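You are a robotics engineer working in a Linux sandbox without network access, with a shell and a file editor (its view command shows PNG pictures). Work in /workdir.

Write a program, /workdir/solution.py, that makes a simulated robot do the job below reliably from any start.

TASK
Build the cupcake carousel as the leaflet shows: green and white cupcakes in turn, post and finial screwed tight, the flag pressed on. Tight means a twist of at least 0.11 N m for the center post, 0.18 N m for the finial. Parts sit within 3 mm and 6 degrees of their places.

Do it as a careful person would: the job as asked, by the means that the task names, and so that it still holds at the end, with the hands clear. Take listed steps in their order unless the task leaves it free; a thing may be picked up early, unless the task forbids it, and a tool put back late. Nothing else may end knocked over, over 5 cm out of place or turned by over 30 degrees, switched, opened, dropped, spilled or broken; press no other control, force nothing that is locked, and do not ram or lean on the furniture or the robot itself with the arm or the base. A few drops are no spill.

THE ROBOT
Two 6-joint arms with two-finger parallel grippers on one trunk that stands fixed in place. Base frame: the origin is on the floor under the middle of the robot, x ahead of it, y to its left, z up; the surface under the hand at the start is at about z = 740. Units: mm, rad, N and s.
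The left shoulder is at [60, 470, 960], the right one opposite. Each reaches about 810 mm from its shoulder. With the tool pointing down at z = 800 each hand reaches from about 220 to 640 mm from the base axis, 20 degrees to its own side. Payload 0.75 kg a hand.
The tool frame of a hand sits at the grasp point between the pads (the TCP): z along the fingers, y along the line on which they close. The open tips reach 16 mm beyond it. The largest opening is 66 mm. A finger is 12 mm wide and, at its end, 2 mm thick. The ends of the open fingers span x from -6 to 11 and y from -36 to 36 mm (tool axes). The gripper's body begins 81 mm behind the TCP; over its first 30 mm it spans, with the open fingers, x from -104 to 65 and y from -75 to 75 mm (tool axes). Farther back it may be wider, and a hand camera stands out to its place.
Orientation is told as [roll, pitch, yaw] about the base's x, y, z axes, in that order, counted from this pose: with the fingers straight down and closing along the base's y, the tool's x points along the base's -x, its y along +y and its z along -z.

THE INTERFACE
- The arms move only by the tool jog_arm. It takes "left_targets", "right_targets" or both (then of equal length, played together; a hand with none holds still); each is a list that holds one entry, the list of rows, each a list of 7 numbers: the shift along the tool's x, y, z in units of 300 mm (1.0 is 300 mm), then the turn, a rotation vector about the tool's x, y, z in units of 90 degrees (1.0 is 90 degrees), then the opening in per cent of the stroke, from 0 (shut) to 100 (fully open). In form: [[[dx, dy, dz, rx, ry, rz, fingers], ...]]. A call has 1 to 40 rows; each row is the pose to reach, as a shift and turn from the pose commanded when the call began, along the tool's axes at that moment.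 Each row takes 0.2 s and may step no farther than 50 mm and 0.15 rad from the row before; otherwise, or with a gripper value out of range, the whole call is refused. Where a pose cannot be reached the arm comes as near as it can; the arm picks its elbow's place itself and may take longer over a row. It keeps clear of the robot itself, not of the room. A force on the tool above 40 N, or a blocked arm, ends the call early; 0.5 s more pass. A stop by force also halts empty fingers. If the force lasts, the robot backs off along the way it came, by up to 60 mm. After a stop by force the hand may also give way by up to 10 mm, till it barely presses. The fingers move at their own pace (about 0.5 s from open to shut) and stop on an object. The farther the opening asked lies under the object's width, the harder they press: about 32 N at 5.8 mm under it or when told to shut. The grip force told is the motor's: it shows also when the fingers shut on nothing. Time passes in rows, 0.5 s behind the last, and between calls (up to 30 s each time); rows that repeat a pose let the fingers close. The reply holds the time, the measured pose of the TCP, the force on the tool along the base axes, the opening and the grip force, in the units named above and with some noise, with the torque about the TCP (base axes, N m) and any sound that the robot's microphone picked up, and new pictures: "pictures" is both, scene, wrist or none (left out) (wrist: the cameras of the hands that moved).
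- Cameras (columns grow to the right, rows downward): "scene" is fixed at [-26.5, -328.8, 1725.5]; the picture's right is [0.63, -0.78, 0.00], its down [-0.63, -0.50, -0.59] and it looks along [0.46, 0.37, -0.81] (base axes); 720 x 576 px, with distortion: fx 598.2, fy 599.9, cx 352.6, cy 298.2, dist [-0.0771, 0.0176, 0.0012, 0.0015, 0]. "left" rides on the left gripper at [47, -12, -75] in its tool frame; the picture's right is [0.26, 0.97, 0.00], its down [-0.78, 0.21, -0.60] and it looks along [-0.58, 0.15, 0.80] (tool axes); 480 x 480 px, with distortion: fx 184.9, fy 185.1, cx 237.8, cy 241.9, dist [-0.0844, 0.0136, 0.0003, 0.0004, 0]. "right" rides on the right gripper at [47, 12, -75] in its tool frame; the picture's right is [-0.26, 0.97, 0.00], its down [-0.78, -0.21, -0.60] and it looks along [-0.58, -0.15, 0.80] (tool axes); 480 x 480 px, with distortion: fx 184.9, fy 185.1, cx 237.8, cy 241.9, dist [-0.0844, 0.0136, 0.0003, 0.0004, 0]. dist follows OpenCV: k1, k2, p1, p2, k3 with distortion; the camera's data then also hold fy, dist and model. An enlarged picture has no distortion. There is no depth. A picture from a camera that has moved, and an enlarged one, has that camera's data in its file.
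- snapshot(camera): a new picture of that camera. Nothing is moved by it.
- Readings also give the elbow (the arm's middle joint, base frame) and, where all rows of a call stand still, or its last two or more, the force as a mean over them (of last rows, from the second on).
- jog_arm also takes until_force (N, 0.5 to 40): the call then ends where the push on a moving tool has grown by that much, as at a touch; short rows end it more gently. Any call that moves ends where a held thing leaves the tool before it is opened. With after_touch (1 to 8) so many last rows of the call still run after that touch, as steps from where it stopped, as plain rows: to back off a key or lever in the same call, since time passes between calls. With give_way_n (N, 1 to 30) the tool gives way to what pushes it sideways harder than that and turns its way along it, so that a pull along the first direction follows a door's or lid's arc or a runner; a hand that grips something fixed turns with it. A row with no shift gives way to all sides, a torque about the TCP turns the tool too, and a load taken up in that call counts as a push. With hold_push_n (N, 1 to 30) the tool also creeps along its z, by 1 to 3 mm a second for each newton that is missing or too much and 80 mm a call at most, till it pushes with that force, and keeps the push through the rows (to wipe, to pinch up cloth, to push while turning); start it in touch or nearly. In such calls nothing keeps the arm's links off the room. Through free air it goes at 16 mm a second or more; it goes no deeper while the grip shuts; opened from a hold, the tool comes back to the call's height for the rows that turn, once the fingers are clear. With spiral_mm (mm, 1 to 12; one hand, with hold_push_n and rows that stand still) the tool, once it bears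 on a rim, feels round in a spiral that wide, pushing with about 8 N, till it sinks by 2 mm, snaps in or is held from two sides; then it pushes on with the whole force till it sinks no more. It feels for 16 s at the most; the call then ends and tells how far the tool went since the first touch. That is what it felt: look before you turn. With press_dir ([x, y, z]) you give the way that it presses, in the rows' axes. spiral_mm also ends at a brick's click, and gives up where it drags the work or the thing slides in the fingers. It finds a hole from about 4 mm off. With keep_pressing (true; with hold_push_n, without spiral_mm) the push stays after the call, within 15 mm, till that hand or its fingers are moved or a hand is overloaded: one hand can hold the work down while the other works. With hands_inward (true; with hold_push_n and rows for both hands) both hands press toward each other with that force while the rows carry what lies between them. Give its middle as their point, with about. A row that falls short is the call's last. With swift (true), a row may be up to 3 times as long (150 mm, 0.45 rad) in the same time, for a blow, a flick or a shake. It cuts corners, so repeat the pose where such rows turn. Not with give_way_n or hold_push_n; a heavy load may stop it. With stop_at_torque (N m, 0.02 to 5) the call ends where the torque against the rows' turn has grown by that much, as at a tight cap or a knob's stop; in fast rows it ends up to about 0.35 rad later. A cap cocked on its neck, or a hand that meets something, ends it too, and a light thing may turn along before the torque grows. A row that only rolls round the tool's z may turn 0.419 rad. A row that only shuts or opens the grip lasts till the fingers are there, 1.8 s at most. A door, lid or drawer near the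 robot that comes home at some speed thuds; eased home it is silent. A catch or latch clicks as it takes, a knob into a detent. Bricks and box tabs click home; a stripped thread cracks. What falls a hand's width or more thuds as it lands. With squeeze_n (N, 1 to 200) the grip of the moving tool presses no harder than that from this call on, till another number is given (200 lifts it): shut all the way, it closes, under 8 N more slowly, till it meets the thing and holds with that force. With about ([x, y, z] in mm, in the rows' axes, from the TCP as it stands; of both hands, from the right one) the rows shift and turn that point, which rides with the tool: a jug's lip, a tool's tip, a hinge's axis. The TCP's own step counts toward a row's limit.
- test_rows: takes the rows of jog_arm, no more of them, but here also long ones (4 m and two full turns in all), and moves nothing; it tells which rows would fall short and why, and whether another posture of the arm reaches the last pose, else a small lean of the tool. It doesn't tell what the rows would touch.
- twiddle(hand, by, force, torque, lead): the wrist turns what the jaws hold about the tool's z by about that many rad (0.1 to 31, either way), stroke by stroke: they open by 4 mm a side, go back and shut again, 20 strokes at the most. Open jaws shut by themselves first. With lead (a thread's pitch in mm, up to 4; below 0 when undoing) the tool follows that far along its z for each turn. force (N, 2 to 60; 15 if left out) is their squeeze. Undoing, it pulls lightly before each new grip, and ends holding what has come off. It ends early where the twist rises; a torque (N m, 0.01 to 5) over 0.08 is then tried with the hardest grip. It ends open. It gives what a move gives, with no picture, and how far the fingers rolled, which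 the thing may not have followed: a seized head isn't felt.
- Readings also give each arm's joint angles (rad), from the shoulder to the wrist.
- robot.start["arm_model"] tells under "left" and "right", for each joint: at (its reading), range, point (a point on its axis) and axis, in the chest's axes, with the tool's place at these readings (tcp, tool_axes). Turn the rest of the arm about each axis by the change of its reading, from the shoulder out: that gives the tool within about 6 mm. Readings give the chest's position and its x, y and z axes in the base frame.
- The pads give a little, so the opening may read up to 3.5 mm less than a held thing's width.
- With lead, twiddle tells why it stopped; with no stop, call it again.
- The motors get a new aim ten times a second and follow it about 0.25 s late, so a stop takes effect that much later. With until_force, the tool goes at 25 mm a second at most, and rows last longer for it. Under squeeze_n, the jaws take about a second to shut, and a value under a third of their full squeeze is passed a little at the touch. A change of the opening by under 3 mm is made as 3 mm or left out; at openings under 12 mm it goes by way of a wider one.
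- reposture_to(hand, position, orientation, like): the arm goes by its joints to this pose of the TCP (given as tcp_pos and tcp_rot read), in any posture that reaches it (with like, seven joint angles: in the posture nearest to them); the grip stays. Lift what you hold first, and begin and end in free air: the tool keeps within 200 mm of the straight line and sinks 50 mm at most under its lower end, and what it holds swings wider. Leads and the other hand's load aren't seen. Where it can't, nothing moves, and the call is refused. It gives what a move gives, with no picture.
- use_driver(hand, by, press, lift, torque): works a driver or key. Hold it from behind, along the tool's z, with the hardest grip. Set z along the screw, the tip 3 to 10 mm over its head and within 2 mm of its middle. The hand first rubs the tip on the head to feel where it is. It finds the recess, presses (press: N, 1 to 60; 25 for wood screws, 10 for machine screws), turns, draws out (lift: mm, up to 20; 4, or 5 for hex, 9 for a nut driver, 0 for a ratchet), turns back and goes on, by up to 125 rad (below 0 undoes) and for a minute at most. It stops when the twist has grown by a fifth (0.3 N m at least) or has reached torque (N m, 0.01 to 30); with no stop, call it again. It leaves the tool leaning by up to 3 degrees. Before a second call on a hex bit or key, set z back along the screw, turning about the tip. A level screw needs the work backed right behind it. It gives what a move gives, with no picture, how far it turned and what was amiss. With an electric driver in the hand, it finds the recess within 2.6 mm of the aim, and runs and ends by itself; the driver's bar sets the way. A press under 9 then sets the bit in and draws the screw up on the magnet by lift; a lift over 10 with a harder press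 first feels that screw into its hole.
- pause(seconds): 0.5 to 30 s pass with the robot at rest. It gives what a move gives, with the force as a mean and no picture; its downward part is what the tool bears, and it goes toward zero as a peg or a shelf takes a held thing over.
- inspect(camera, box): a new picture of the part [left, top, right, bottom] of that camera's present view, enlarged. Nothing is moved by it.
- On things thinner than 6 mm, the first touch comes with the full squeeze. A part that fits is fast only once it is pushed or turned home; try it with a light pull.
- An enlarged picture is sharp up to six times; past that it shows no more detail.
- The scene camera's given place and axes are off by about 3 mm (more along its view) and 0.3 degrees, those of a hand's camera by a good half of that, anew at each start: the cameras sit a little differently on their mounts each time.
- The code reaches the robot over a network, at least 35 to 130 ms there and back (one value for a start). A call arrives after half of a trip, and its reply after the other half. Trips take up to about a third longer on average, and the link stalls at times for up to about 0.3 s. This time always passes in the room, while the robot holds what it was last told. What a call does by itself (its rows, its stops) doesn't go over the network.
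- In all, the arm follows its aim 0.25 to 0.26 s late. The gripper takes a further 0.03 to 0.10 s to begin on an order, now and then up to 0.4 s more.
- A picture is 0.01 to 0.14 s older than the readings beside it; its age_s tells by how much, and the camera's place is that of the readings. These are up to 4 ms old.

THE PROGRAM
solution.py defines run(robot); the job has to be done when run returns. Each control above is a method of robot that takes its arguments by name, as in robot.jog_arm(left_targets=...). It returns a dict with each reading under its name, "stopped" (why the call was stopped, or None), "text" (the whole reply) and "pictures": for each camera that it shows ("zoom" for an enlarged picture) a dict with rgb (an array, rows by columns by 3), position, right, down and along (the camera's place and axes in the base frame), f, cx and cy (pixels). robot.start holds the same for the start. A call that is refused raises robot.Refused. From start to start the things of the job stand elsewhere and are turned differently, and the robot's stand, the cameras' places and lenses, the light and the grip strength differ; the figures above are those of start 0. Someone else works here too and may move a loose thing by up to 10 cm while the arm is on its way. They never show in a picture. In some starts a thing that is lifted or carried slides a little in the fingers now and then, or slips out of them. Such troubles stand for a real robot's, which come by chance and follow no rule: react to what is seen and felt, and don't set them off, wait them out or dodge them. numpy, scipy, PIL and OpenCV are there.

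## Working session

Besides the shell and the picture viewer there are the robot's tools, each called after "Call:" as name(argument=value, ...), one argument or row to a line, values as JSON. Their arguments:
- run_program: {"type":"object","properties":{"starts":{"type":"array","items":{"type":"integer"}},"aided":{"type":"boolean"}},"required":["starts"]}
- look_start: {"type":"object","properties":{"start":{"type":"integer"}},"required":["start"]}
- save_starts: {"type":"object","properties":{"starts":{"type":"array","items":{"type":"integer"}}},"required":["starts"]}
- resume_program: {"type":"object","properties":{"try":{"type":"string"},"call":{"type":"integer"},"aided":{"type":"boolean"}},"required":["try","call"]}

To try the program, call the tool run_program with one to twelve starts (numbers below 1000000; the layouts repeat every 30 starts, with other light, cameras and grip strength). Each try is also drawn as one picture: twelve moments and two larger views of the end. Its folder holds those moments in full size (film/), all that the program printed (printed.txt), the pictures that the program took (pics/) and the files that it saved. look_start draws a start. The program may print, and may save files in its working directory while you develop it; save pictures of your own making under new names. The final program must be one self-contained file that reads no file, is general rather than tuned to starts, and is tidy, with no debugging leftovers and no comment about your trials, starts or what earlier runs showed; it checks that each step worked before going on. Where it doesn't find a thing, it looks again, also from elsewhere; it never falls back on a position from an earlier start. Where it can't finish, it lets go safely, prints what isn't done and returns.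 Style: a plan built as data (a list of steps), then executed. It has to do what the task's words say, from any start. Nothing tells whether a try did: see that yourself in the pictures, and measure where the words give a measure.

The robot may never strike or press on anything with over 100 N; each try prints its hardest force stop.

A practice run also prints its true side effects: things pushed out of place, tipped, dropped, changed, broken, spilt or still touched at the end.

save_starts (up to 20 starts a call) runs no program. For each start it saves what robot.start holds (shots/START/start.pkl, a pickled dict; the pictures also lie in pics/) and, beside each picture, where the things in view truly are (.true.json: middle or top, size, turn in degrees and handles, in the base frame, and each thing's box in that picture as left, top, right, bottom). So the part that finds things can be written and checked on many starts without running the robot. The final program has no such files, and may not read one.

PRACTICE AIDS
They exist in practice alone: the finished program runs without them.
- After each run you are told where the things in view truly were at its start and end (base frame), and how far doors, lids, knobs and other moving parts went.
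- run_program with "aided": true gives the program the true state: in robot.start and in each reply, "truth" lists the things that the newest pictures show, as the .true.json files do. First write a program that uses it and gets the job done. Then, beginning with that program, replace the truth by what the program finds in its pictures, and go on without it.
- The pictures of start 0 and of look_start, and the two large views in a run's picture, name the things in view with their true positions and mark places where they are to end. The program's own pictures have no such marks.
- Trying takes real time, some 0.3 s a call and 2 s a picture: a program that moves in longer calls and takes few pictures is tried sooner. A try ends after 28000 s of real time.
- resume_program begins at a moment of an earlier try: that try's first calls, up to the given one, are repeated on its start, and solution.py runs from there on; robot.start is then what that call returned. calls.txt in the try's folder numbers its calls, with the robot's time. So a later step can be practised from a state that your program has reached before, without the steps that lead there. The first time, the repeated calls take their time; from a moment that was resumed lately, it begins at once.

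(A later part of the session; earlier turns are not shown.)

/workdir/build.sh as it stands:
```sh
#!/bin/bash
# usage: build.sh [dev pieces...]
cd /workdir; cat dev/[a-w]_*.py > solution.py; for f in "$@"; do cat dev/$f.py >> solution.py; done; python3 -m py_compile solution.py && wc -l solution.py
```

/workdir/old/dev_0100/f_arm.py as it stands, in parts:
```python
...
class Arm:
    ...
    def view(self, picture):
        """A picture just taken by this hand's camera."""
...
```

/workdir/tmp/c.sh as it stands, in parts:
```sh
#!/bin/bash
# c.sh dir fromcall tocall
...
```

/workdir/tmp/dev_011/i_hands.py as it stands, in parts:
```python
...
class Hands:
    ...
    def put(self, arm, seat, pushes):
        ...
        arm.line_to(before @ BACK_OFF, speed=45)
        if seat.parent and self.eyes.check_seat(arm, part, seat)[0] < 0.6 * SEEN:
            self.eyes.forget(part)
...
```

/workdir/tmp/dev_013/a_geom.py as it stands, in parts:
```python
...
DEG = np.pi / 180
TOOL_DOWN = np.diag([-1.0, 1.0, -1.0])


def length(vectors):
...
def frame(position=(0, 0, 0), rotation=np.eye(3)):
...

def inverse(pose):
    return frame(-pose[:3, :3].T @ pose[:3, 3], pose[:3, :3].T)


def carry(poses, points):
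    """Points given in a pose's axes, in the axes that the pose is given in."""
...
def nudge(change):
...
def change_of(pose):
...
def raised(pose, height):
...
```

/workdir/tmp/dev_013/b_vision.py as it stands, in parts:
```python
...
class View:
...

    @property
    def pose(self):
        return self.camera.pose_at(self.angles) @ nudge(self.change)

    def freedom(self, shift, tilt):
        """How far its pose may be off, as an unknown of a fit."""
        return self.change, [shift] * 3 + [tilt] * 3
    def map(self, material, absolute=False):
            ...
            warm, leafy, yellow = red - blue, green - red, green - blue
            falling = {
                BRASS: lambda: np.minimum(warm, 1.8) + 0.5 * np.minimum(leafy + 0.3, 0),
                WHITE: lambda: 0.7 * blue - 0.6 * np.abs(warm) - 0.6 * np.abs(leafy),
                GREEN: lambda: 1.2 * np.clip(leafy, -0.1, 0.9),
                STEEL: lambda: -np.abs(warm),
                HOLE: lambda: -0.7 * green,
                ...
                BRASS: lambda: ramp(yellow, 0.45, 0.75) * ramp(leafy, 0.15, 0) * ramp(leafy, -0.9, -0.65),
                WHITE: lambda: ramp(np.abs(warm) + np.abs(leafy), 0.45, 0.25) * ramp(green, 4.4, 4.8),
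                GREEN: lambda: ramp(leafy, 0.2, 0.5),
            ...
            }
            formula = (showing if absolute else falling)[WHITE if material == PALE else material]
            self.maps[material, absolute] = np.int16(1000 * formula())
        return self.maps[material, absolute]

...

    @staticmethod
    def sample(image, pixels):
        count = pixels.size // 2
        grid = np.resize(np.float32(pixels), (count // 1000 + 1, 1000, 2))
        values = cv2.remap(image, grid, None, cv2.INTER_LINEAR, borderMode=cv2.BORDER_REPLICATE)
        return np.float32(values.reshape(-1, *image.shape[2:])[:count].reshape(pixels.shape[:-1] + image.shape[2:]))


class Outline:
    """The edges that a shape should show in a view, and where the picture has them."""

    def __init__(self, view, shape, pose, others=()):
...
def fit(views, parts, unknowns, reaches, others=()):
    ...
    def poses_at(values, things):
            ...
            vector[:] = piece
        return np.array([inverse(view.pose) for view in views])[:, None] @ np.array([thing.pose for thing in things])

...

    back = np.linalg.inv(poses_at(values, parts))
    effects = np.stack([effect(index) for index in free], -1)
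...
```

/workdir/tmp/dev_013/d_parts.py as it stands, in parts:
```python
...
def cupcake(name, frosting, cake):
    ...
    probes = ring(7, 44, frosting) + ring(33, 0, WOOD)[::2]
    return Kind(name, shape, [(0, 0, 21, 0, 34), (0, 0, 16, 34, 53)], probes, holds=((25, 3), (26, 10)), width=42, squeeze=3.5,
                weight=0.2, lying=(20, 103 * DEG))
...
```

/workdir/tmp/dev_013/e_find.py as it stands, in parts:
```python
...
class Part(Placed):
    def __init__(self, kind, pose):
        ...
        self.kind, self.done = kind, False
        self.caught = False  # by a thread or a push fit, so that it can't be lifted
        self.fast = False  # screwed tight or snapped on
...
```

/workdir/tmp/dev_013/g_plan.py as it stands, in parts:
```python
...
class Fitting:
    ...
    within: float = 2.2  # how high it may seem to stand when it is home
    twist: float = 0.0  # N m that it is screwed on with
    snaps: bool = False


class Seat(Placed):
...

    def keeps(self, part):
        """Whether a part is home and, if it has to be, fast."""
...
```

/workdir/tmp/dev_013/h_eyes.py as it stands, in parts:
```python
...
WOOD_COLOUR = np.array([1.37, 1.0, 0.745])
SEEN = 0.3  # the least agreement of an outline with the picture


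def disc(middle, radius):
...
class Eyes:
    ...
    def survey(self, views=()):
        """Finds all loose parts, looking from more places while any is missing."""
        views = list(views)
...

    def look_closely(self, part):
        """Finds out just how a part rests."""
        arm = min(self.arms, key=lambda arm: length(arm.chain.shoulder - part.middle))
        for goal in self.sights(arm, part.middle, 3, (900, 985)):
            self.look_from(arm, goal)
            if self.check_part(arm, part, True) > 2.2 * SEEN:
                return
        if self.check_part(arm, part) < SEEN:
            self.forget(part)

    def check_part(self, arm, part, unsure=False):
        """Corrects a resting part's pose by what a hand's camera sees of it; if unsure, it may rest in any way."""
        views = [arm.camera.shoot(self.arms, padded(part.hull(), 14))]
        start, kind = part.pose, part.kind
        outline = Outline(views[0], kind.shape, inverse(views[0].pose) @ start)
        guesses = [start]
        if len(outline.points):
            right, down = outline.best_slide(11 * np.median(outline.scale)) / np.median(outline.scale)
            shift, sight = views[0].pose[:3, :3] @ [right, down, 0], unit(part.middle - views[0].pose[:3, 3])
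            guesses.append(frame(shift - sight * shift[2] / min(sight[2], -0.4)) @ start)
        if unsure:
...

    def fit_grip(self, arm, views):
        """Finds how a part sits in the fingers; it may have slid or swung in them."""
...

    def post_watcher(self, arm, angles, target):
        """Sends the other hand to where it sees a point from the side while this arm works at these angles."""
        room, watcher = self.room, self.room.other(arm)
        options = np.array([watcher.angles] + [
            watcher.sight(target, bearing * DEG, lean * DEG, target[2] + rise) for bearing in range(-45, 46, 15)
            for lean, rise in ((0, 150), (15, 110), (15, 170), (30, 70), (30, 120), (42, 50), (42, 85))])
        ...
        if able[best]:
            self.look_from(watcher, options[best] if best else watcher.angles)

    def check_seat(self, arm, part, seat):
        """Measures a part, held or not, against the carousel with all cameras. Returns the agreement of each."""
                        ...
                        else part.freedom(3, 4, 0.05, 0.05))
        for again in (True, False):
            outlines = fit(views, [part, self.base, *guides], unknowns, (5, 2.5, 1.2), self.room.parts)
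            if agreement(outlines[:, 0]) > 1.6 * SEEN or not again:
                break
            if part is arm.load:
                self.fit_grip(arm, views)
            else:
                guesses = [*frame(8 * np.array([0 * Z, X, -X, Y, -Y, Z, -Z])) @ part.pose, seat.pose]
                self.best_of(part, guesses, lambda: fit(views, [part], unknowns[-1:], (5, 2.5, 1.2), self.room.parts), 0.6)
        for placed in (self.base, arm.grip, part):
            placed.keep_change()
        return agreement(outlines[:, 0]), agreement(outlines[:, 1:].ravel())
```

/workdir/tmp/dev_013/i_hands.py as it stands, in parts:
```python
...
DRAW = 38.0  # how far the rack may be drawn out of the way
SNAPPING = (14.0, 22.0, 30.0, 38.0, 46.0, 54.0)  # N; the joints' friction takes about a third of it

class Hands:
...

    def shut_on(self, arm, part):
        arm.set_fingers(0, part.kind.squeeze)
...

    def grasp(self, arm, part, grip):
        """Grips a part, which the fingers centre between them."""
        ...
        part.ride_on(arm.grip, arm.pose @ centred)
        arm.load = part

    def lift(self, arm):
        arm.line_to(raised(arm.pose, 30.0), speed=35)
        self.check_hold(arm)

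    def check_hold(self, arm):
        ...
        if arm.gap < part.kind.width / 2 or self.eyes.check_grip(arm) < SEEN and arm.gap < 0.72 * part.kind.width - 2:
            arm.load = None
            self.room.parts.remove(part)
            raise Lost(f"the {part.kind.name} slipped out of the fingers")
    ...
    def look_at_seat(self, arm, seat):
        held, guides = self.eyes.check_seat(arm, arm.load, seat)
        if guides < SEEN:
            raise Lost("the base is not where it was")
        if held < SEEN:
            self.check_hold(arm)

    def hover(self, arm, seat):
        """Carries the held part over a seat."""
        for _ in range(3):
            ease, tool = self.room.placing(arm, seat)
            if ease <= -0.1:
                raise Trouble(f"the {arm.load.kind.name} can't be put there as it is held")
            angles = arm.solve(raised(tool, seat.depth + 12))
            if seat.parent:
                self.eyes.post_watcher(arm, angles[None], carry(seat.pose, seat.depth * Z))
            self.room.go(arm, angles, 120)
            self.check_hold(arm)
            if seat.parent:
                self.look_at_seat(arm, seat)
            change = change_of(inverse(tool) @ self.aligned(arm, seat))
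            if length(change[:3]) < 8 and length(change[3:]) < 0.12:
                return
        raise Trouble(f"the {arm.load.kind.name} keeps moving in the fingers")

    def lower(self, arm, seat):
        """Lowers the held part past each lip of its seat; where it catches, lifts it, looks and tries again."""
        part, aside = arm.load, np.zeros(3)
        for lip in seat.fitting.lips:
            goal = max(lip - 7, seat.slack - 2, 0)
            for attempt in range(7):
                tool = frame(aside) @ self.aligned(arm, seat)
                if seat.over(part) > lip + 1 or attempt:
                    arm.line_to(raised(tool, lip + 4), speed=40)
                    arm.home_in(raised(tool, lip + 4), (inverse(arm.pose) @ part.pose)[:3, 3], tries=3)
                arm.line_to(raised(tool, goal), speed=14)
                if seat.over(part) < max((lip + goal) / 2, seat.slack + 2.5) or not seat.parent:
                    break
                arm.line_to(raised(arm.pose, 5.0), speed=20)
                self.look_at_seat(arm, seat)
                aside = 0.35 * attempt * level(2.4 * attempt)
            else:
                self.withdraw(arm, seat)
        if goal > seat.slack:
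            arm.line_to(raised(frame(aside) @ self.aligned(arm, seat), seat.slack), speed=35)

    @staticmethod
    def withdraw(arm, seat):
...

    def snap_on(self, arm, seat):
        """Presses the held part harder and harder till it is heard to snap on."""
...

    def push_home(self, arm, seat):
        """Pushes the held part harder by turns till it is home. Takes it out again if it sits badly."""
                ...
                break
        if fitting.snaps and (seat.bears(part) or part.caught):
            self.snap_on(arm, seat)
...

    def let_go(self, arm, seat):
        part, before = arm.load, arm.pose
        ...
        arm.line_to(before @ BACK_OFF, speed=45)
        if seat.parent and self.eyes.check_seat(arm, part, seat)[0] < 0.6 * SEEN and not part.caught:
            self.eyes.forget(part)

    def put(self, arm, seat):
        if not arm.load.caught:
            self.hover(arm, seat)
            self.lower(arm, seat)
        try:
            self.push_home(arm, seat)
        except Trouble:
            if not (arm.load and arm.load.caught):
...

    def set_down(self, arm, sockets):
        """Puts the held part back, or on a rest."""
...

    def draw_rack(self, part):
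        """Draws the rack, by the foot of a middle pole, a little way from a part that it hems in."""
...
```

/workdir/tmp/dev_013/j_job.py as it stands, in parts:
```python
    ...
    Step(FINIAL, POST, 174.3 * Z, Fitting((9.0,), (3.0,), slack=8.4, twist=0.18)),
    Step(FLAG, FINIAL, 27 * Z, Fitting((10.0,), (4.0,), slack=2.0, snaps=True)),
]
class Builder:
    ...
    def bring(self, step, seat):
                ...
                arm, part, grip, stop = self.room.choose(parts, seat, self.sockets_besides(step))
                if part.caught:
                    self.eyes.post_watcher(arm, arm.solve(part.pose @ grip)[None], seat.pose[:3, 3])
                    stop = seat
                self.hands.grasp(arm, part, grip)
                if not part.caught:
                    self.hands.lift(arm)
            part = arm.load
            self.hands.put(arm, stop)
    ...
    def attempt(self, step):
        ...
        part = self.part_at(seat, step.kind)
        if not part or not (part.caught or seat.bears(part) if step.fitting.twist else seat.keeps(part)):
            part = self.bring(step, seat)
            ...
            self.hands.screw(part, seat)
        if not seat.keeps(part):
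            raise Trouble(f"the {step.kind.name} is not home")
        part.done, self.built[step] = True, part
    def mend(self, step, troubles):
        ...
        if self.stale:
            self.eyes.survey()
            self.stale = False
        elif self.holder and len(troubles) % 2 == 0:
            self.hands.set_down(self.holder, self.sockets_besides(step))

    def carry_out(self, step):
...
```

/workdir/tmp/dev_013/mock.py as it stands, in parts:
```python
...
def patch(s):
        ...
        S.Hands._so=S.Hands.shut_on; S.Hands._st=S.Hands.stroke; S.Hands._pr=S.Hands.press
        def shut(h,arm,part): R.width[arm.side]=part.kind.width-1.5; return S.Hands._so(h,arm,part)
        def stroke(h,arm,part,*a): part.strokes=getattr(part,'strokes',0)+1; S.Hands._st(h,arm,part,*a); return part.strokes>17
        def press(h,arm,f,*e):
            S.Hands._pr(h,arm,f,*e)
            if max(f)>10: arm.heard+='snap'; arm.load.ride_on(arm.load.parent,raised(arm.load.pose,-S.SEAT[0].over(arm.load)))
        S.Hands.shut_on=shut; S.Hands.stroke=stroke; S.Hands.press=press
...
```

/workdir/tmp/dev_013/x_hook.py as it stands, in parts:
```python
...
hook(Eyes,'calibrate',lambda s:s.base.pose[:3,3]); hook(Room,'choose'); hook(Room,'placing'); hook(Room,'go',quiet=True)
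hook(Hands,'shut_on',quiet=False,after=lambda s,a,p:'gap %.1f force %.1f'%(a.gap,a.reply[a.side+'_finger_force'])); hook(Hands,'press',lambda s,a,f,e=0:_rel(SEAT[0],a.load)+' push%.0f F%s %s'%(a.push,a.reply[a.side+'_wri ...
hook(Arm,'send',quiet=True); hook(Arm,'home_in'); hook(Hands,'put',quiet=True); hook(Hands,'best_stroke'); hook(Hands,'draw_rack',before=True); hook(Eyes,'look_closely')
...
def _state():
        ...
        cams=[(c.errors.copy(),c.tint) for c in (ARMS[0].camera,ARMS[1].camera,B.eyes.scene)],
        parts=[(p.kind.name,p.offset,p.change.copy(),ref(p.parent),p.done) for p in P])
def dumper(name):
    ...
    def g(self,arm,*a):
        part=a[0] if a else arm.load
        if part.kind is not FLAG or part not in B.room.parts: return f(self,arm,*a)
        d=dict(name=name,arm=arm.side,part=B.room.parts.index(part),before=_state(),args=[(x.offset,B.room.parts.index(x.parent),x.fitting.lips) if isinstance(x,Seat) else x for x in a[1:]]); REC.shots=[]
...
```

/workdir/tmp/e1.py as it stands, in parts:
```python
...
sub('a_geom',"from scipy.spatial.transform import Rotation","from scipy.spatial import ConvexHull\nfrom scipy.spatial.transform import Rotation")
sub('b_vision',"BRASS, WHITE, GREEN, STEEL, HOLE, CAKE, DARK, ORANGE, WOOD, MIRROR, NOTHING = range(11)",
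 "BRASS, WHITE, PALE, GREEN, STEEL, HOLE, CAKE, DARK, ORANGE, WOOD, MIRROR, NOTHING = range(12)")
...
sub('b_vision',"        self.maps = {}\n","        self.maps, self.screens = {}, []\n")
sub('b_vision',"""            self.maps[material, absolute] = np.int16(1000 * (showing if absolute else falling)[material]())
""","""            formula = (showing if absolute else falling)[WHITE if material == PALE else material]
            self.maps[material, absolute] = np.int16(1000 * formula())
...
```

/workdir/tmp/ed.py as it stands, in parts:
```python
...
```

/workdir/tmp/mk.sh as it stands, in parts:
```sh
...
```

```bash
cd /workdir && W=175 tmp/c.sh runs/013_start44 1000 1018 | grep -v "stroke" | tail -9; ls runs/013_start44/v10[0-9][0-9]* | tr '\n' ' '; python3 dev/mont.py 2 250 runs/013_start44/v1022* runs/013_start44/v1028* runs/013_start44/v1038* runs/013_start44/v1048* runs/013_start44/v1055* runs/013_start44/v1063*
```

```text
[1004] check_seat left finial -> (0.86 0.79) off[-0.5 -0.2 0.6] tilt[-0.2 0.2] grip[1.6 0.8 0.7][-0.2 -3.8 0.8] gap38.2
[1005] >> attempt flag16
[1005] choose [1] [6] -> (right flag T[ 5.6 -0.7 17.7] lean-45 ) 
[1007] check_part right flag -> 0.60  true t flag[15. 2. 15.] slant0
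[1009] check_part right flag -> 0.68  true t flag[15. 3. 15.] slant0
[1011] shut_on right flag -> None gap 11.7 force 28.3
[1013] check_grip right -> 0.53 grip[ 0.8 -0.8 -1.3][-0.1 0.4 -0.3] gap11.7
[1013] placing right -> (0.72 T[490.7 50.2 979.3] lean-45) 
runs/013_start44/v1004_seat.jpg runs/013_start44/v1007_part.jpg runs/013_start44/v1009_part.jpg runs/013_start44/v1013_grip.jpg runs/013_start44/v1019_grip.jpg runs/013_start44/v1022_seat.jpg runs/013_start44/v1025_grip.jpg runs/013_start44/v1028_seat.jpg runs/013_start44/v1038_seat.jpg runs/013_start44/v1048_seat.jpg runs/013_start44/v1050_grip.jpg runs/013_start44/v1052_grip.jpg runs/013_start44/v1055_seat.jpg runs/013_start44/v1063_seat.jpg runs/013_start44/v1074_seat.jpg runs/013_start44/v1075_grip.jpg runs/013_start44/v1077_grip.jpg runs/013_start44/v1080_grip.jpg runs/013_start44/v1087_part.jpg 
```

View /workdir/tmp/a.jpg

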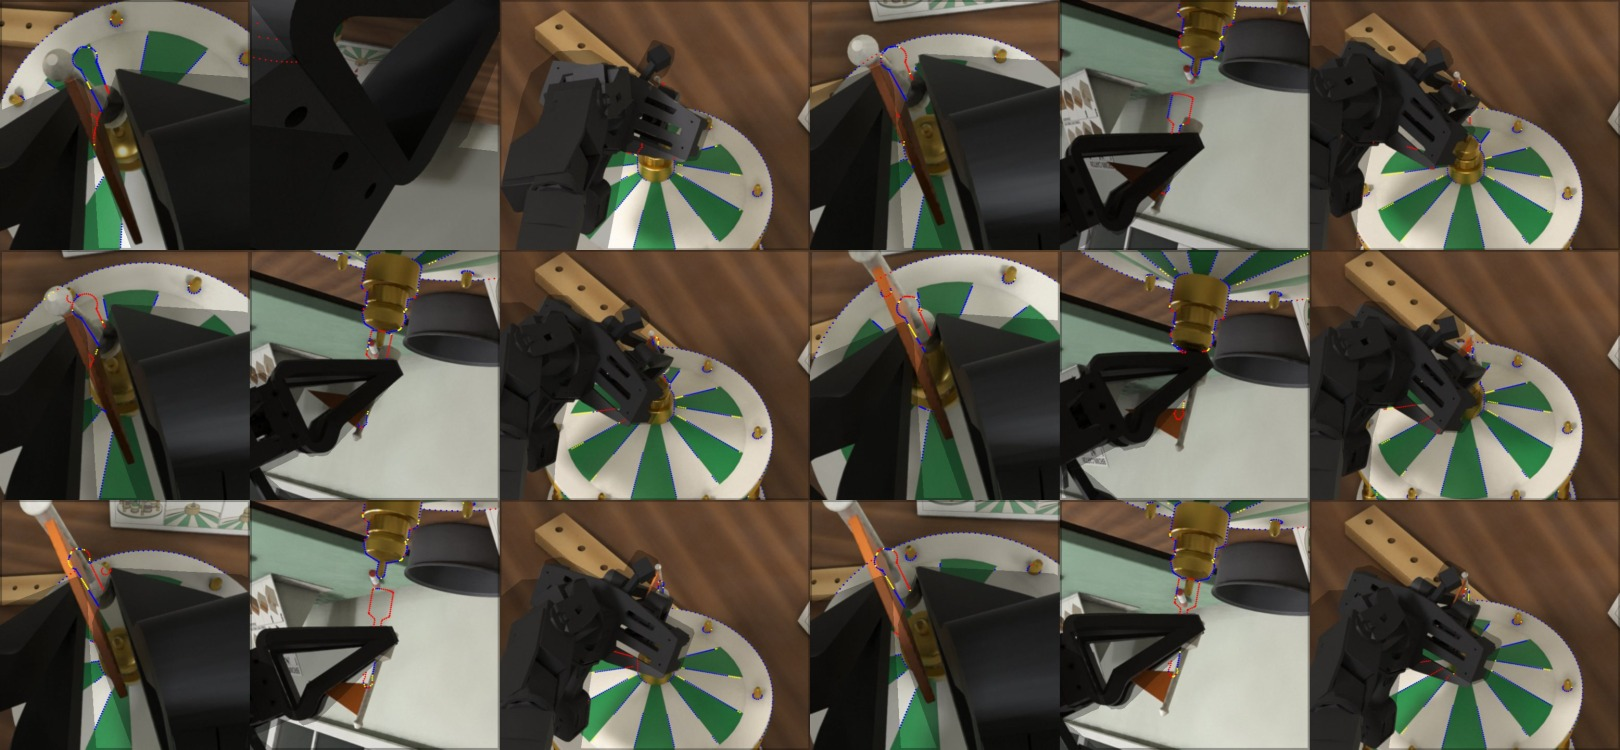

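```bash
cd /workdir && cat tmp/off.py; ls runs/013_*/s[0-9]*.pkl | wc -l; nproc
```

```text
# replays the dumped looks at the flag
import sys,glob,pickle,os; sys.path[:0]=['/workdir','/workdir/tmp','/workdir/dev']
import numpy as np, cv2, importlib.util
from lg import load
os.makedirs('/workdir/tmp/off',exist_ok=True); os.chdir('/workdir/tmp/off')
import solution as S
from mont import mont
K={k.name:k for k in [S.BASE,*S.STOCK]}
class Stub:
    n=0; t=0; truth=None; shots=None
    def __init__(s,start): s.start=start
    def nxt(s,camera,**k):
        p=dict(s.q.pop(0)[1]); p['rgb']=cv2.imdecode(p['rgb'],1); return dict(pictures={'zoom':p,camera:p})
    snapshot=inspect=nxt
BS={}
def builder(d):
    if d not in BS:
        st=load(d)[0]['rep']
        for p in st['pictures'].values(): p['rgb']=np.zeros((576,720,3) if p['f']>400 else (480,480,3),np.uint8)
        R=Stub(st); S.REC=R; BS[d]=(R,S.Builder(R))
    R,b=BS[d]; S.REC=R; S.B=b; S.ARMS=b.room.arms; return R,b
def restore(b,st):
    A=b.room.arms; P=[S.Part(K[n],o) for n,o,*_ in st['parts']]
    ref=lambda r: None if r is None else P[r] if isinstance(r,int) else A[r=='right'].grip
    for p,(n,o,c,r,d) in zip(P,st['parts']): p.parent=ref(r); p.change[:]=c; p.done=d
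    for a,s in zip(A,st['arms']): a.angles=s['angles']; a.errors[:]=s['errors']; a.trim[:]=s['trim']; a.gap=s['gap']; a.grip.offset=s['grip'][0]; a.grip.change[:]=s['grip'][1]; a.load=ref(s['load'])
    for c,(e,t) in zip((A[0].camera,A[1].camera,b.eyes.scene),st['cams']): c.errors[:]=e; c.tint=t
    b.room.parts=P; b.eyes.base=P[0]; return P
def replay(f,reset_grip=False):
    d=pickle.load(open(f,'rb')); R,b=builder(os.path.dirname(f)); P=restore(b,d['before']); arm=b.room.arms[d['arm']=='right']; part=P[d['part']]
    if reset_grip: arm.grip.offset=np.eye(4); arm.grip.change[:]=0
    R.q=list(d['shots']); args=[S.Seat(x[0],P[x[1]],S.Fitting(x[2])) if isinstance(x,tuple) else x for x in d['args']]
    before=part.pose; S.LAST.clear(); keep={}
    fn=RAW[d['name']]; r=fn(b.eyes,arm,*([] if d['name']=='check_grip' else [part]),*args)
    return d,r,before,part,arm,args,S.LAST.get('O')
import re
src=open('/workdir/solution.py').read()
def raw(name):
    f=getattr(S.Eyes,name)
    while f.__name__!=name: f=[c.cell_contents for c in f.__closure__ if callable(c.cell_contents) and getattr(c.cell_contents,'__name__','') in('g',name)][0]
    return f
RAW={n:raw(n) for n in('check_part','check_grip','check_seat')}
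if __name__=='__main__':
    ims=[]; tot=[]
    for f in sorted(glob.glob('/workdir/runs/%s_start*/s0*.pkl'%sys.argv[1])):
        if pickle.load(open(f,'rb'))['name']!=sys.argv[2]: continue
        d,r,before,part,arm,args,O=replay(f,sys.argv[2]=='check_grip')
        c=S.change_of(arm.grip.offset@S.nudge(arm.grip.change))
        if sys.argv[2]=='check_grip': print(f[18:-4],'%.2f (%.2f)'%(r,d['result']),c[:3].round(1),(c[3:]/S.DEG).round(1)); tot.append((r,S.length(c[:3])))
        elif sys.argv[2]=='check_seat': print(f[18:-4],'%.2f (%.2f)'%(r[0],d['result'][0]),S._rel(args[0],part),'held' if arm.load else '')
        else: print(f[18:-4],'%.2f (%.2f)'%(r,d['result']),(part.pose[:3,3]-before[:3,3]).round(1))
        ims.append(np.hstack([S._draw(o) for o in O]))
    if tot: print(np.mean(tot,0))
    mont(ims[:int(sys.argv[3]) if len(sys.argv)>3 else 40],None,'/workdir/tmp/a.jpg',300)
129
2
```

```bash
cd /workdir && grep -h "slipped out" runs/0*/note.txt | grep PRINT | cut -c1-100; grep -l "slipped out" runs/0*/note.txt; grep -il "thud" runs/0*/note.txt; for d in runs/01[0-3]_*; do grep -h "check_grip" $d/note.txt | python3 -c "
import sys,re,numpy as np
last=None
for l in sys.stdin:
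    m=re.search(r'\[(\d+) .*-> ([\d.]+) grip\[(.*?)\]\[(.*?)\] gap([\d.]+)',l)
    if not m: continue
    p=np.array(m[3].split(),float); r=np.array(m[4].split(),float)
    if (np.linalg.norm(p)>7 or abs(r[1])>9) and (last is None or int(m[1])-last>25): print('$d'[5:],m[1],m[2],p,r[1],m[5]); last=int(m[1])
"; done
```

```text
[626 868s r1162 c50] PRINT Trying again: the finial slipped out of the fingers.
[682 1068s r1368 c86] PRINT Trying again: the finial slipped out of the fingers.
[1005 1412s r1979 c103] PRINT Trying again: the finial slipped out of the fingers.
[699 1085s r1438 c76] PRINT Trying again: the finial slipped out of the fingers.
[977 1314s r1892 c82] PRINT Trying again: the finial slipped out of the fingers.
runs/011_start0/note.txt
runs/011_start13/note.txt
runs/011_start16/note.txt
runs/011_start7/note.txt
runs/011_start3/note.txt
runs/011_start7/note.txt
010_start0 254 0.62 [ 4.1 -0.4 10.8] -7.2 38.4
010_start2 172 0.59 [-8.7  0.  -7.9] 19.4 10.6
010_start2 244 0.79 [-10.4  -0.2  -2.1] 34.3 10.6
010_start2 320 0.83 [-12.7  -0.4  -0.3] 44.3 10.6
010_start5 97 0.79 [ 2.7  0.6 -6.5] -2.0 10.5
010_start5 184 0.60 [-9.2  1.4 -6.8] 23.0 10.5
010_start5 261 0.65 [-10.3   1.1  -2.1] 36.7 10.3
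010_start5 336 0.73 [-9.9  1.1  2.8] 49.2 10.7
011_start0 315 0.66 [-5.6  0.5  4.4] -0.3 33.6
011_start0 363 0.57 [-0.4  1.8  2.2] -19.9 33.4
011_start0 814 0.77 [-1.9  0.9 -2.1] 10.6 24.0
011_start1 1234 0.55 [ 3.8 -0.3 -3.8] -15.0 25.4
011_start1 1268 0.68 [ 8.4  0.2 -4.8] -18.2 24.4
011_start13 336 0.82 [-2.2  2.   6.6] 1.1 35.4
011_start16 227 0.72 [-3.7  2.4  5.8] -3.6 33.9
011_start16 369 0.79 [-2.9  2.2  6.3] -2.0 35.4
011_start16 673 0.59 [-4.7 -0.4  4.5] 43.1 25.8
011_start16 738 0.55 [-2.5 -0.6  4.6] 9.2 26.1
011_start18 374 0.55 [-4.   0.7  8.5] -0.1 34.3
011_start18 410 0.70 [-4.7  1.   6. ] -0.2 33.6
011_start18 1049 0.84 [ 1.7 -0.   0.8] -11.5 25.9
011_start18 1107 0.88 [2.8 0.  1.2] -15.7 25.9
011_start18 1190 0.80 [-0.6 -2.   8.2] 2.3 26.2
011_start18 1402 0.89 [3.5 0.1 0.3] -13.4 26.2
011_start19 331 0.57 [0.6 0.3 3.5] -10.0 37.8
011_start19 383 0.74 [-3.3  0.6  6.3] -0.4 36.7
011_start19 824 0.77 [4.6 1.1 1.4] -9.5 26.3
011_start19 880 0.71 [5.1 1.5 2.5] -10.9 26.1
011_start19 1304 0.69 [0.7 0.2 3.8] -9.4 26.3
011_start19 1342 0.86 [ 2.9 -0.5  2.9] -17.5 26.3
011_start3 272 0.83 [-4.7 -0.5  6.7] -2.1 33.9
011_start3 344 0.68 [-4.   0.8  6.8] -2.0 34.3
011_start3 856 0.49 [0.6 0.8 1.9] 20.9 11.7
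011_start7 248 0.57 [-3.   1.   6.3] -0.2 36.2
011_start7 425 0.60 [-1.1 -0.8  1.5] 20.3 34.5
011_start7 699 0.39 [ 1.5 -0.8  1.6] 10.7 33.0
011_start7 820 0.75 [2.8 0.5 0.8] -10.2 26.0
012_start13 316 0.79 [ 3.2 -0.3  0.4] -14.8 35.4
012_start5 643 0.54 [ 7.2  1.5 -4.2] -2.3 11.7
012_start7 279 0.31 [-6.4  0.9  4.6] 38.2 32.8
012_start9 611 0.54 [ 8.8  2.1 -6.5] -1.4 11.8
013_start2 936 0.44 [-4.8  1.4 -4. ] -9.8 10.6
013_start4 143 0.61 [2.5 0.7 7.3] 13.3 19.1
013_start4 527 0.68 [-4.7  1.   6.9] 1.7 35.5
013_start41 400 0.59 [-3.2 -0.4  0.7] 9.2 33.8
013_start44 255 0.33 [10.   0.8 13.2] -0.6 38.5
013_start44 443 0.60 [-1.6  1.2  9.8] 1.4 34.0
013_start44 742 0.88 [-5.  -0.4  2.1] 25.8 32.9
013_start44 1019 0.71 [-12.1   0.3   9.9] -10.1 11.7
013_start44 1050 0.39 [-9.9  1.7  1.7] -10.9 11.8
013_start44 1077 0.23 [-13.2   1.3   4.8] -7.0 10.3
013_start48 342 0.66 [-5.7 -0.3  5.6] -1.1 33.6
013_start48 401 0.66 [-4.5  0.3  5.8] -0.6 33.9
013_start48 438 0.84 [-3.1 -0.6  6.3] -3.3 33.3
013_start48 503 0.61 [-1.2 -1.1  6.9] 1.0 33.8
013_start8 340 0.84 [-3.1  0.4  6.7] -1.6 33.6
013_start8 369 0.74 [-3.8  0.7  7.5] -0.6 33.6
```

```bash
cd /workdir && cat > tmp/e3.py <<'EOF'
import sys; sys.path.insert(0,'tmp')
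from ed import *
# pale edges must have a neutral inside
sub('b_vision',"""                GREEN: lambda: 1.2 * np.clip(leafy, -0.1, 0.9),
""","""                PALE: lambda: 0.7 * blue - 0.6 * hue - 1.2 * np.maximum(hue - 0.5, 0),
                GREEN: lambda: 1.2 * np.clip(leafy, -0.1, 0.9),
""")
sub('b_vision',"""            falling = {""","""            hue = np.abs(warm) + np.abs(leafy)
            falling = {""")
sub('b_vision',"0.7 * blue - 0.6 * np.abs(warm) - 0.6 * np.abs(leafy),","0.7 * blue - 0.6 * hue,")
sub('b_vision',"ramp(np.abs(warm) + np.abs(leafy), 0.45, 0.25)","ramp(hue, 0.45, 0.25)")
sub('b_vision',"""            formula = (showing if absolute else falling)[WHITE if material == PALE else material]
            self.maps[material, absolute] = np.int16(1000 * formula())
""","""            self.maps[material, absolute] = np.int16(1000 * (showing if absolute else falling)[material]())
""")
EOF
./build.sh x_watch x_log x_hook x7; sed -i "s#s0\*.pkl#s[0-9]*.pkl#" tmp/off.py; timeout 500 python3 tmp/off.py 013 check_grip > tmp/r1.txt; python3 tmp/e3.py; ./build.sh x_watch x_log x_hook x7;  timeout 500 python3 tmp/off.py 013 check_grip > tmp/r2.txt; paste tmp/r1.txt <(cut -d' ' -f2- tmp/r2.txt) | sed 's/  */ /g'
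```

```text
2074 solution.py
2075 solution.py
start12/s1125 0.64 (0.64) [-0. 0.2 1.1] [ 0.1 -0.3 0.7]	0.65 (0.64) [-0. 0.2 1.1] [ 0.1 -0.3 0.7]
start12/s1129 0.54 (0.57) [ 1.1 0.4 -1. ] [-0.2 -1. 0.1]	0.54 (0.57) [ 1.1 0.4 -1. ] [-0.2 -1. 0.1]
start2/s0910 0.19 (0.19) [0. 0. 0.] [0. 0. 0.]	0.23 (0.19) [0. 0. 0.] [0. 0. 0.]
start2/s0914 0.60 (0.60) [1.2 0.6 3.7] [ 0.3 0.5 -0.3]	0.60 (0.60) [1.2 0.6 3.7] [ 0.3 0.5 -0.3]
start2/s0936 0.59 (0.44) [-5. 1.4 -3.9] [ 0.6 -9.8 -0.6]	0.59 (0.44) [-5. 1.4 -3.8] [ 0.6 -9.7 -0.6]
start31/s1120 0.75 (0.75) [ 0.2 0.4 -0.1] [0.2 0.3 0.2]	0.75 (0.75) [ 0.2 0.4 -0.2] [0.2 0.3 0.3]
start31/s1124 0.71 (0.71) [ 0.4 0.5 -0.4] [0.2 0.5 0.3]	0.71 (0.71) [ 0.4 0.5 -0.4] [0.2 0.5 0.3]
start33/s0953 0.58 (0.58) [ 0.8 -0.5 -0.1] [-0.2 0.3 -0.4]	0.58 (0.58) [ 0.8 -0.5 -0.1] [-0.2 0.3 -0.4]
start33/s0957 0.49 (0.51) [ 0.8 -0.4 0. ] [-0.2 -0. -0.3]	0.50 (0.51) [ 0.8 -0.4 -0. ] [-0.2 -0. -0.3]
start35/s0910 0.66 (0.66) [ 0.4 -0.1 -0.9] [-0.1 -0.4 0.2]	0.68 (0.66) [ 0.4 -0.2 -0.9] [-0.1 -0.5 0.3]
start35/s0914 0.68 (0.68) [ 0.2 -0.1 -0.7] [ 0.1 0.6 -0.5]	0.69 (0.68) [ 0.2 -0.1 -0.7] [ 0.1 0.6 -0.5]
start39/s0956 0.50 (0.50) [-0.1 0.4 0.2] [ 0.1 -0.6 -0.2]	0.54 (0.50) [-0.1 0.4 0.2] [ 0.1 -0.6 -0.2]
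start39/s0960 0.63 (0.66) [ 0.4 0.2 -0.9] [ 0. -0.4 -0.1]	0.63 (0.66) [ 0.4 0.2 -1. ] [ 0. -0.3 -0.1]
start4/s1074 0.51 (0.51) [ 0.2 0.1 -0.1] [-0.1 0.5 -0.2]	0.52 (0.51) [ 0.2 0.1 -0. ] [-0.2 0.5 -0.2]
start4/s1078 0.55 (0.54) [ 0.5 0.1 -0.9] [-0. 0.6 -0. ]	0.47 (0.54) [ 0.4 0.2 -0.6] [-0.1 0.4 -0.1]
start41/s0902 0.65 (0.65) [ 1.3 -0.8 -0.9] [-0.4 0.5 -0.6]	0.64 (0.65) [ 1.3 -0.8 -1. ] [-0.4 0.5 -0.6]
start41/s0906 0.50 (0.47) [ 1.2 -0.8 -0.5] [-0.4 0.6 -0.6]	0.48 (0.47) [ 1.3 -0.6 -0.9] [-0.4 0.6 -0.5]
start44/s1013 0.53 (0.53) [ 0.8 -0.8 -1.3] [-0.1 0.4 -0.3]	0.49 (0.53) [ 0.8 -0.7 -0.8] [-0.3 0.6 -0.6]
start44/s1019 0.71 (0.71) [-12.4 0.4 10.2] [ 0.3 -10.4 0.6]	0.57 (0.71) [0.3 0.7 8.5] [-0.1 2.2 0. ]
start44/s1025 0.41 (0.54) [-0.9 -0.5 -0.4] [-0.2 3.2 -0.5]	0.37 (0.54) [-0.9 -0.4 -0.5] [-0.3 3. -0.5]
start44/s1050 0.44 (0.39) [ 7.5 -0. -4.6] [-0.6 -6.6 -1.1]	0.44 (0.39) [-1.7 0.3 16.3] [0. 0.1 0.1]
start44/s1052 0.58 (0.38) [ 8.5 0. -3.8] [-0.7 -4.6 -1.3]	0.37 (0.38) [4.2 0.1 2.8] [-0.3 2.5 -0.4]
start44/s1075 0.34 (0.20) [-0.4 -0.1 -0.8] [ 0.1 -0.4 0.2]	0.34 (0.20) [-0.4 -0.1 -0.8] [ 0.1 -0.4 0.2]
start44/s1077 0.18 (0.23) [0. 0. 0.] [0. 0. 0.]	0.20 (0.23) [0. 0. 0.] [0. 0. 0.]
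start44/s1080 0.48 (0.36) [1. 0.2 0.8] [ 0.8 44.2 0.6]	0.44 (0.36) [ 9.2 1.1 -0.9] [ 0.4 -12.6 1. ]
start44/s1123 0.82 (0.82) [-1.3 0.3 -0.2] [-0.1 -0.5 0. ]	0.83 (0.82) [-1.3 0.3 -0.2] [-0. -0.4 0.1]
start44/s1126 0.78 (0.77) [-0.9 0.5 -1.1] [-0.1 0.1 0.1]	0.78 (0.77) [-0.9 0.5 -1. ] [-0.1 0.1 0.1]
start48/s1151 0.49 (0.49) [-0.1 -0.2 -0.4] [0. 0.1 0. ]	0.49 (0.49) [-0.1 -0.2 -0.4] [0.1 0.1 0. ]
start48/s1153 0.57 (0.59) [ 0.5 -0.2 -0.9] [-0.1 -0.5 -0.2]	0.52 (0.59) [ 0.4 -0.2 -0.8] [-0.1 -0.6 -0.2]
start6/s0934 0.56 (0.56) [-2.1 1.1 0.5] [ 0.4 -1. 0.9]	0.54 (0.56) [-2.2 1.1 0.9] [ 0.3 -0.9 0.7]
start6/s0939 0.24 (0.31) [0. 0. 0.] [0. 0. 0.]	0.25 (0.31) [0. 0. 0.] [0. 0. 0.]
start8/s0989 0.46 (0.46) [-0.1 1.3 1.6] [ 0.7 -0.2 1. ]	0.45 (0.46) [0. 1.3 1.3] [ 0.7 -0.1 1.1]
start8/s0993 0.55 (0.59) [-3.4 1.9 8.3] [ 0.5 -1. 1. ]	0.51 (0.59) [-2.5 -0.3 -1.5] [-0.3 40. 0.1]
start8/s1005 0.49 (0.62) [-6.1 -1.1 3.5] [-0.2 37.5 0.3]	0.47 (0.62) [-6.1 -1. 3.4] [-0.3 37.6 0.3]
start8/s1008 0.57 (0.59) [ 1.7 -1.6 -2.5] [ 0.4 39.4 0.3]	0.61 (0.59) [ 1.6 -1.6 -2.6] [ 0.5 39.4 0.3]
[0.54 2.62]	2.53]
```

```bash
cd /workdir && cat > tmp/e4.py <<'EOF'
import sys; sys.path.insert(0,'tmp')
from ed import *
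# squash
sub('a_geom',"""def inverse(pose):
    return frame(-pose[:3, :3].T @ pose[:3, 3], pose[:3, :3].T)


""","")
sub('a_geom',"""TOOL_DOWN = np.diag([-1.0, 1.0, -1.0])
""","""TOOL_DOWN = np.diag([-1.0, 1.0, -1.0])
inverse = np.linalg.inv
""")
sub('b_vision',"np.array([thing.pose for thing in things])","np.array([thing.pose @ thing.squash for thing in things])")
sub('b_vision',"""        return np.array([inverse(view.pose) for view in views])[:, None] @ np""","""        return inverse([view.pose for view in views])[:, None] @ np""")
sub('b_vision',"back = np.linalg.inv(poses_at(values, parts))","back = inverse(poses_at(values, parts))")
sub('e_find',"""        self.caught = False  # by""","""        self.squash = np.eye(4)  # how the fingers deform it
        self.caught = False  # by""")
sub('d_parts',"""    @property
    def slender(self):""","""    @property
    def soft(self):
        return self.squeeze < 7

    @property
    def slender(self):""")
sub('d_parts',"squeeze=3.5","squeeze=2.5")
sub('i_hands',"""        arm.load = part

    def lift""","""        arm.load = part
        if part.kind.soft:
            across = part.pose[:3, :3].T @ arm.pose[:3, 1]
            part.squash = frame(rotation=np.eye(3) - max(1 - (arm.gap + 1) / part.kind.width, 0) * np.outer(across, across))

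    def lift""")
sub('i_hands',"""        arm.load = None
        arm.set_fingers(part.kind.width + 10)""","""        arm.load, part.squash = None, np.eye(4)
        arm.set_fingers(part.kind.width + 10)""")
# the grip
cut('h_eyes',"    def fit_grip(self, arm, views):","    def post_watcher",'''    def fit_grip(self, arm, views, swings, enough):
        """Finds how a part sits in the fingers; it may have slid in them, or swung by one of these angles."""
        part, start = arm.load, arm.grip.pose
        slides = [0 * Z] + [far * way for far in (7, 16) for way in (-Z, start[:3, 2])] + [7 * Z]
        guesses = [frame(slide) @ start @ nudge([0, 0, 0, 0, swung * DEG, 0])
                   for swung in swings for slide in slides[:6 if abs(swung) < 20 else 2]]
        guesses.insert(1, arm.pose)
        unknowns = [(arm.grip.change, [2, 0.7, 2, 0.012, 0.04, 0.015]), part.freedom(0, spin=0.05)]
        return self.best_of(arm.grip, guesses, lambda: fit(views, [part], unknowns, (5, 2.5, 1.2), self.room.parts),
                            enough, 0.08 if len(views) > 1 else 0.16)

    def check_grip(self, arm):
        return self.fit_grip(arm, [arm.camera.shoot(self.arms, padded(arm.load.hull(), 10))], SWINGS, 0.5)

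''')
sub('h_eyes',"""SEEN = 0.3  # the least agreement of an outline with the picture
""","""SEEN = 0.3  # the least agreement of an outline with the picture
SWINGS = (0, 10, -10, 22, -22, 40, -40)  # degrees by which a part may have swung between the pads
""")
cut('h_eyes',"        for again in (True, False):\n            outlines = fit(views, [part, self.base","        for placed in (self.base, arm.grip, part):",'''        for again in (True, False):
            outlines = fit(views, [part, self.base, *guides], unknowns, (5, 2.5, 1.2), self.room.parts)
            match = agreement(outlines[:, 0])
            if match > (0.8 if part is arm.load else 0.5) or not again:
                break
            if part is arm.load:
                self.fit_grip(arm, views, SWINGS[:1 if match > 0.55 else None], 0.8)
            else:
                guesses = [*frame(8 * np.array([0 * Z, X, -X, Y, -Y, Z, -Z])) @ part.pose, seat.pose]
                self.best_of(part, guesses, lambda: fit(views, [part], unknowns[-1:], (5, 2.5, 1.2), self.room.parts), 0.6)
''')
sub('h_eyes',"        return agreement(outlines[:, 0]), agreement(outlines[:, 1:].ravel())","        return match, agreement(outlines[:, 1:].ravel())")
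sub('h_eyes','''from the side while this arm works at these angles."""''','''from the side while this arm works at these angles.

        Returns whether there was such a place.
        """''')
sub('h_eyes',"""            self.look_from(watcher, options[best] if best else watcher.angles)
""","""            self.look_from(watcher, options[best] if best else watcher.angles)
        return able[best] and worth[best] > -5
""")
cut('h_eyes',"    def look_closely(self, part):","    def check_part",'''    def look_closely(self, part):
        """Finds out just how a part rests, and whether it is there at all."""
        arm, match = min(self.arms, key=lambda arm: length(arm.chain.shoulder - part.middle)), 0.0
        for goal in self.sights(arm, part.middle, 3, part.middle[2] + np.array([145, 230])):
            self.look_from(arm, goal)
            match = max(match, self.check_part(arm, part, part.parent is None))
            if match > 2.2 * SEEN:
                return
        if match < 1.4 * SEEN:
            self.forget(part)

    def look_on(self, seat, kind):
        """Looks whether a missing part stands on a seat."""
        part = Part(kind, raised(seat.pose, seat.slack))
        part.ride_on(seat.parent)
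        self.room.parts.append(part)
        with contextlib.suppress(Lost):
            self.look_closely(part)

''')
sub('h_eyes','''        """Finds all loose parts, looking from more places while any is missing."""''','''        """Finds all loose parts, looking from more places while any is missing."""''')
# hands
cut('i_hands',"    def hover(self, arm, seat):","    @staticmethod\n    def withdraw",'''    def hover(self, arm, seat):
        """Carries the held part over a seat."""
        part, mouth = arm.load, carry(seat.pose, seat.depth * Z)
        for _ in range(3):
            ease, tool = self.room.placing(arm, seat)
            if ease <= -0.1:
                raise Trouble(f"the {part.kind.name} can't be put there as it is held")
            angles = arm.solve(raised(tool, seat.depth + 12))
            watched = not seat.parent or self.eyes.post_watcher(arm, angles[None], mouth)
            self.room.go(arm, angles, 120)
            if not watched:
                self.eyes.post_watcher(arm, angles[None], mouth)
            self.look_at_seat(arm, seat) if seat.parent else self.check_hold(arm)
            aligned = self.aligned(arm, seat)
            change = change_of(inverse(tool) @ aligned)
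            if (length(change[:3]) < 8 and length(change[3:]) < 0.12
                    and self.room.ease(arm, part, seat.pose, aligned, seat.depth, part.kind.width + 10) > min(ease - 0.2, EASY)):
                return
        raise Trouble(f"the {part.kind.name} keeps moving in the fingers")

    def lower(self, arm, seat):
        """Lowers the held part past each lip of its seat; where it catches, lifts it, looks and tries again."""
        part, aside = arm.load, np.zeros(3)
        for lip in seat.fitting.lips:
            goal = max(lip - 11, seat.slack - 2.5) if seat.parent else 0
            for attempt in range(7):
                tool = frame(aside) @ self.aligned(arm, seat)
                if seat.over(part) > lip + 1 or attempt:
                    arm.line_to(raised(tool, lip + 4), speed=40)
                    arm.home_in(raised(tool, lip + 4), (inverse(arm.pose) @ part.pose)[:3, 3], tries=3)
                arm.line_to(raised(tool, goal), speed=14)
                reached = seat.over(part)
                if reached < max(lip - 5.5, seat.slack + 2.5, 4) or not seat.parent:
                    break
                if attempt == 6 or attempt and reached > lip + 4:
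                    self.withdraw(arm, seat)
                arm.line_to(raised(arm.pose, 5.0), speed=20)
                self.look_at_seat(arm, seat)
                aside = 0.35 * attempt * level(2.4 * attempt)
        if goal > seat.slack:
            arm.line_to(raised(frame(aside) @ self.aligned(arm, seat), seat.slack), speed=35)

''')
cut('i_hands',"    def snap_on(self, arm, seat):","    def push_home","")
cut('i_hands',"        if fitting.snaps and (seat.bears","    def let_go",'''        if fitting.pushes and not seat.bears(part):
            self.withdraw(arm, seat)

''')
sub('i_hands',"< 0.6 * SEEN and not part.caught:","< 0.6 * SEEN:")
cut('i_hands',"    def put(self, arm, seat):","    def set_down",'''    def put(self, arm, seat):
        self.hover(arm, seat)
        self.lower(arm, seat)
        self.push_home(arm, seat)
        self.let_go(arm, seat)

''')
cut('i_hands',"    def shut_on(self, arm, part):","    def grasp",'''    @staticmethod
    def shut_on(arm, part, width=None):
        """Shuts the fingers on a part and checks that they met it, where it is so wide."""
        width = width or part.kind.width
        arm.set_fingers(0, part.kind.squeeze)
        if not max(0.72 * width - 2, 1.2) < arm.gap < width + 4:
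            arm.set_fingers(part.kind.width + 2 * part.kind.play)
            arm.line_to(arm.pose @ BACK_OFF)
            raise Lost(f"the fingers missed the {part.kind.name}")

''')
sub('i_hands',"""        if guides < SEEN:
            raise Lost("the base is not where it was")
        if held < SEEN:""","""        if guides < SEEN:
            raise Lost("the base is not where it was")
        if held < SEEN or arm.gap < arm.load.kind.width / 2:""")
sub('i_hands',"""    def draw_rack(self, part):""",'''    def best_press(self, flag):
        """The arm and the grip on the flag's mast with which the corners of the fingertips stand over its sleeve."""
        bearings, leans = (angles.ravel() for angles in np.meshgrid(BEARINGS, np.array([-58, -51, -44, -37, 37, 44, 51, 58]) * DEG))
        grips = frame(SHOULDER * Z, tool_axes(bearings, leans)) @ frame(-np.outer(1 + 6 * np.sign(leans), X) - 16 * Z)
        costs = 0.6 * np.sin(bearings) ** 2 + 0.8 * np.abs(np.abs(leans) - 46 * DEG) + 0.1 * (leans < 0)
        plans = []
        for arm in self.room.arms:
            ease = self.room.ease(arm, flag, flag.pose, flag.pose @ grips, 0.0, FLAG.width + 2 * FLAG.play)
            worth = np.where(ease > 0, ease - costs, -9) - self.room.whim * self.room.dice.random(len(ease))
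            plans.append((worth.max(), arm, grips[worth.argmax()]))
        worth, arm, grip = max(plans, key=lambda plan: plan[0])
        if worth < -8:
            raise Trouble("no hand can press the flag")
        return arm, grip

    def snap_on(self, flag, seat):
        """Holds the flag by its mast and presses on its sleeve, harder and harder, till it is heard to snap on."""
        arm, grip = self.best_press(flag)
        self.eyes.post_watcher(arm, arm.solve(flag.pose @ grip)[None], seat.pose[:3, 3])
        self.approach(arm, flag, grip)
        try:
            self.eyes.check_seat(arm, flag, seat)
            arm.home_in(raised(seat.pose @ spun(seat.spin(flag)), seat.slack) @ grip, tries=3)
            self.shut_on(arm, flag, MAST)
            arm.heard = ""
            self.press(arm, SNAPPING, lambda: "snap" in arm.heard)
            self.press(arm, [0.0])
            flag.fast = flag.caught = "snap" in arm.heard
        finally:
            arm.set_fingers(FLAG.width + 2 * FLAG.play)
        arm.line_to(arm.pose @ BACK_OFF)
        self.eyes.check_seat(arm, flag, seat)

    def draw_rack(self, part):''')
sub('i_hands',"""SNAPPING = (""","""MAST, SHOULDER = 4.3, 20.0  # the width of the flag's mast, and the height at which it is clear of the sleeve
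SNAPPING = (""")
sub('j_job',"""                if part.caught:
                    self.eyes.post_watcher(arm, arm.solve(part.pose @ grip)[None], seat.pose[:3, 3])
                    stop = seat
                self.hands.grasp(arm, part, grip)
                if not part.caught:
                    self.hands.lift(arm)
""","""                self.hands.grasp(arm, part, grip)
                self.hands.lift(arm)
""")
cut('j_job',"        if not part or not (part.caught or","        if not seat.keeps(part):\n            raise",'''        if not part or not seat.takes(part):
            part = self.bring(step, seat)
        if seat.slack and seat.takes(part) and not part.fast:
            (self.hands.screw if step.fitting.twist else self.hands.snap_on)(part, seat)
''')
sub('g_plan','''    def keeps(self, part):''','''    def takes(self, part):
        """Whether a part is as far down on it as putting it there can get it."""
        return part.caught or self.bears(part) if self.slack else self.has(part)

    def keeps(self, part):''')
sub('g_plan',"""    twist: float = 0.0  # N m that it is screwed on with
    snaps: bool = False
""","""    twist: float = 0.0  # N m that it is screwed on with
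""")
sub('j_job',", slack=2.0, snaps=True)",", slack=2.0)")
sub('j_job',"""            self.eyes.survey()
            self.stale = False
""","""            self.eyes.survey()
            self.stale, seat = False, self.seat_of(step)
            if sum(part.kind is step.kind for part in self.room.parts) < STOCK[step.kind] and not self.part_at(seat, step.kind):
                self.eyes.look_on(seat, step.kind)
""")
# dev pieces
sub('x_hook',"hook(Hands,'shut_on',quiet=False,after=lambda s,a,p:","hook(Hands,'best_press'); hook(Eyes,'post_watcher',quiet=True); hook(Hands,'shut_on',quiet=False,after=lambda s,a,p,w=0:")
sub('x_hook',"lambda s,a,f,e=0:_rel(SEAT[0],a.load)+' push%.0f F%s %s'%(a.push,a.reply[a.side+'_wrist_force'],a.heard))","lambda s,a,f,e=0:(_rel(SEAT[0],a.load) if a.load else 'tcp%s gap%.1f'%(a.pose[:3,3].round(1),a.gap))+' push%.0f F%s %s'%(a.push,a.reply[a.side+'_wrist_force'],a.heard[-60:]))")
sub('x_hook',"if part.kind is not FLAG or part","if part.kind not in (FLAG,GREEN_CUPCAKE,WHITE_CUPCAKE) or part.kind.soft and name=='check_part' or part")
sub('x_hook',"ref(p.parent),p.done) for p in P])","ref(p.parent),p.done) for p in P],squash=[p.squash for p in P])")
sub('mock',"def shut(h,arm,part): R.width[arm.side]=part.kind.width-1.5; return S.Hands._so(h,arm,part)","def shut(h,arm,part,w=None): R.width[arm.side]=(w or part.kind.width)-1.5; return S.Hands._so(h,arm,part,w)")
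sub('mock',"arm.heard+='snap'; arm.load.ride_on(arm.load.parent,raised(arm.load.pose,-S.SEAT[0].over(arm.load)))","arm.heard+='snap'")
EOF
python3 tmp/e4.py && H=6 tmp/mk.sh 0 1 3 5; grep -h "best_press" tmp/mknote[0135].txt | cut -c1-150
```

```text
0 cpu 39 sim 1360 calls 708 /workdir/tmp
1 cpu 51 sim 1176 calls 614 /workdir/tmp
[307 556s r22 c22] PRINT Trying again: no hand can bring a white cupcake to its place.
[307 556s r22 c22] >> draw_rack white cupcake
[315 573s r22 c22] draw_rack white cupcake -> True 
3 cpu 39 sim 1306 calls 681 /workdir/tmp
5 cpu 40 sim 1244 calls 650 /workdir/tmp
[339 630s r18 c19] PRINT Trying again: no hand can bring a white cupcake to its place.
[339 630s r18 c19] >> draw_rack white cupcake
[347 648s r19 c19] draw_rack white cupcake -> True 
[690 1325s r39 c39] best_press flag -> (left T[ 6.1 -0.  36.4] lean44) 
[596 1135s r50 c50] best_press flag -> (left T[-6.1  0.  36.4] lean44) 
[664 1267s r38 c38] best_press flag -> (right T[ 6.1 -0.  36.4] lean44) 
[632 1210s r40 c40] best_press flag -> (left T[ 6.1 -0.  36.4] lean44) 
```

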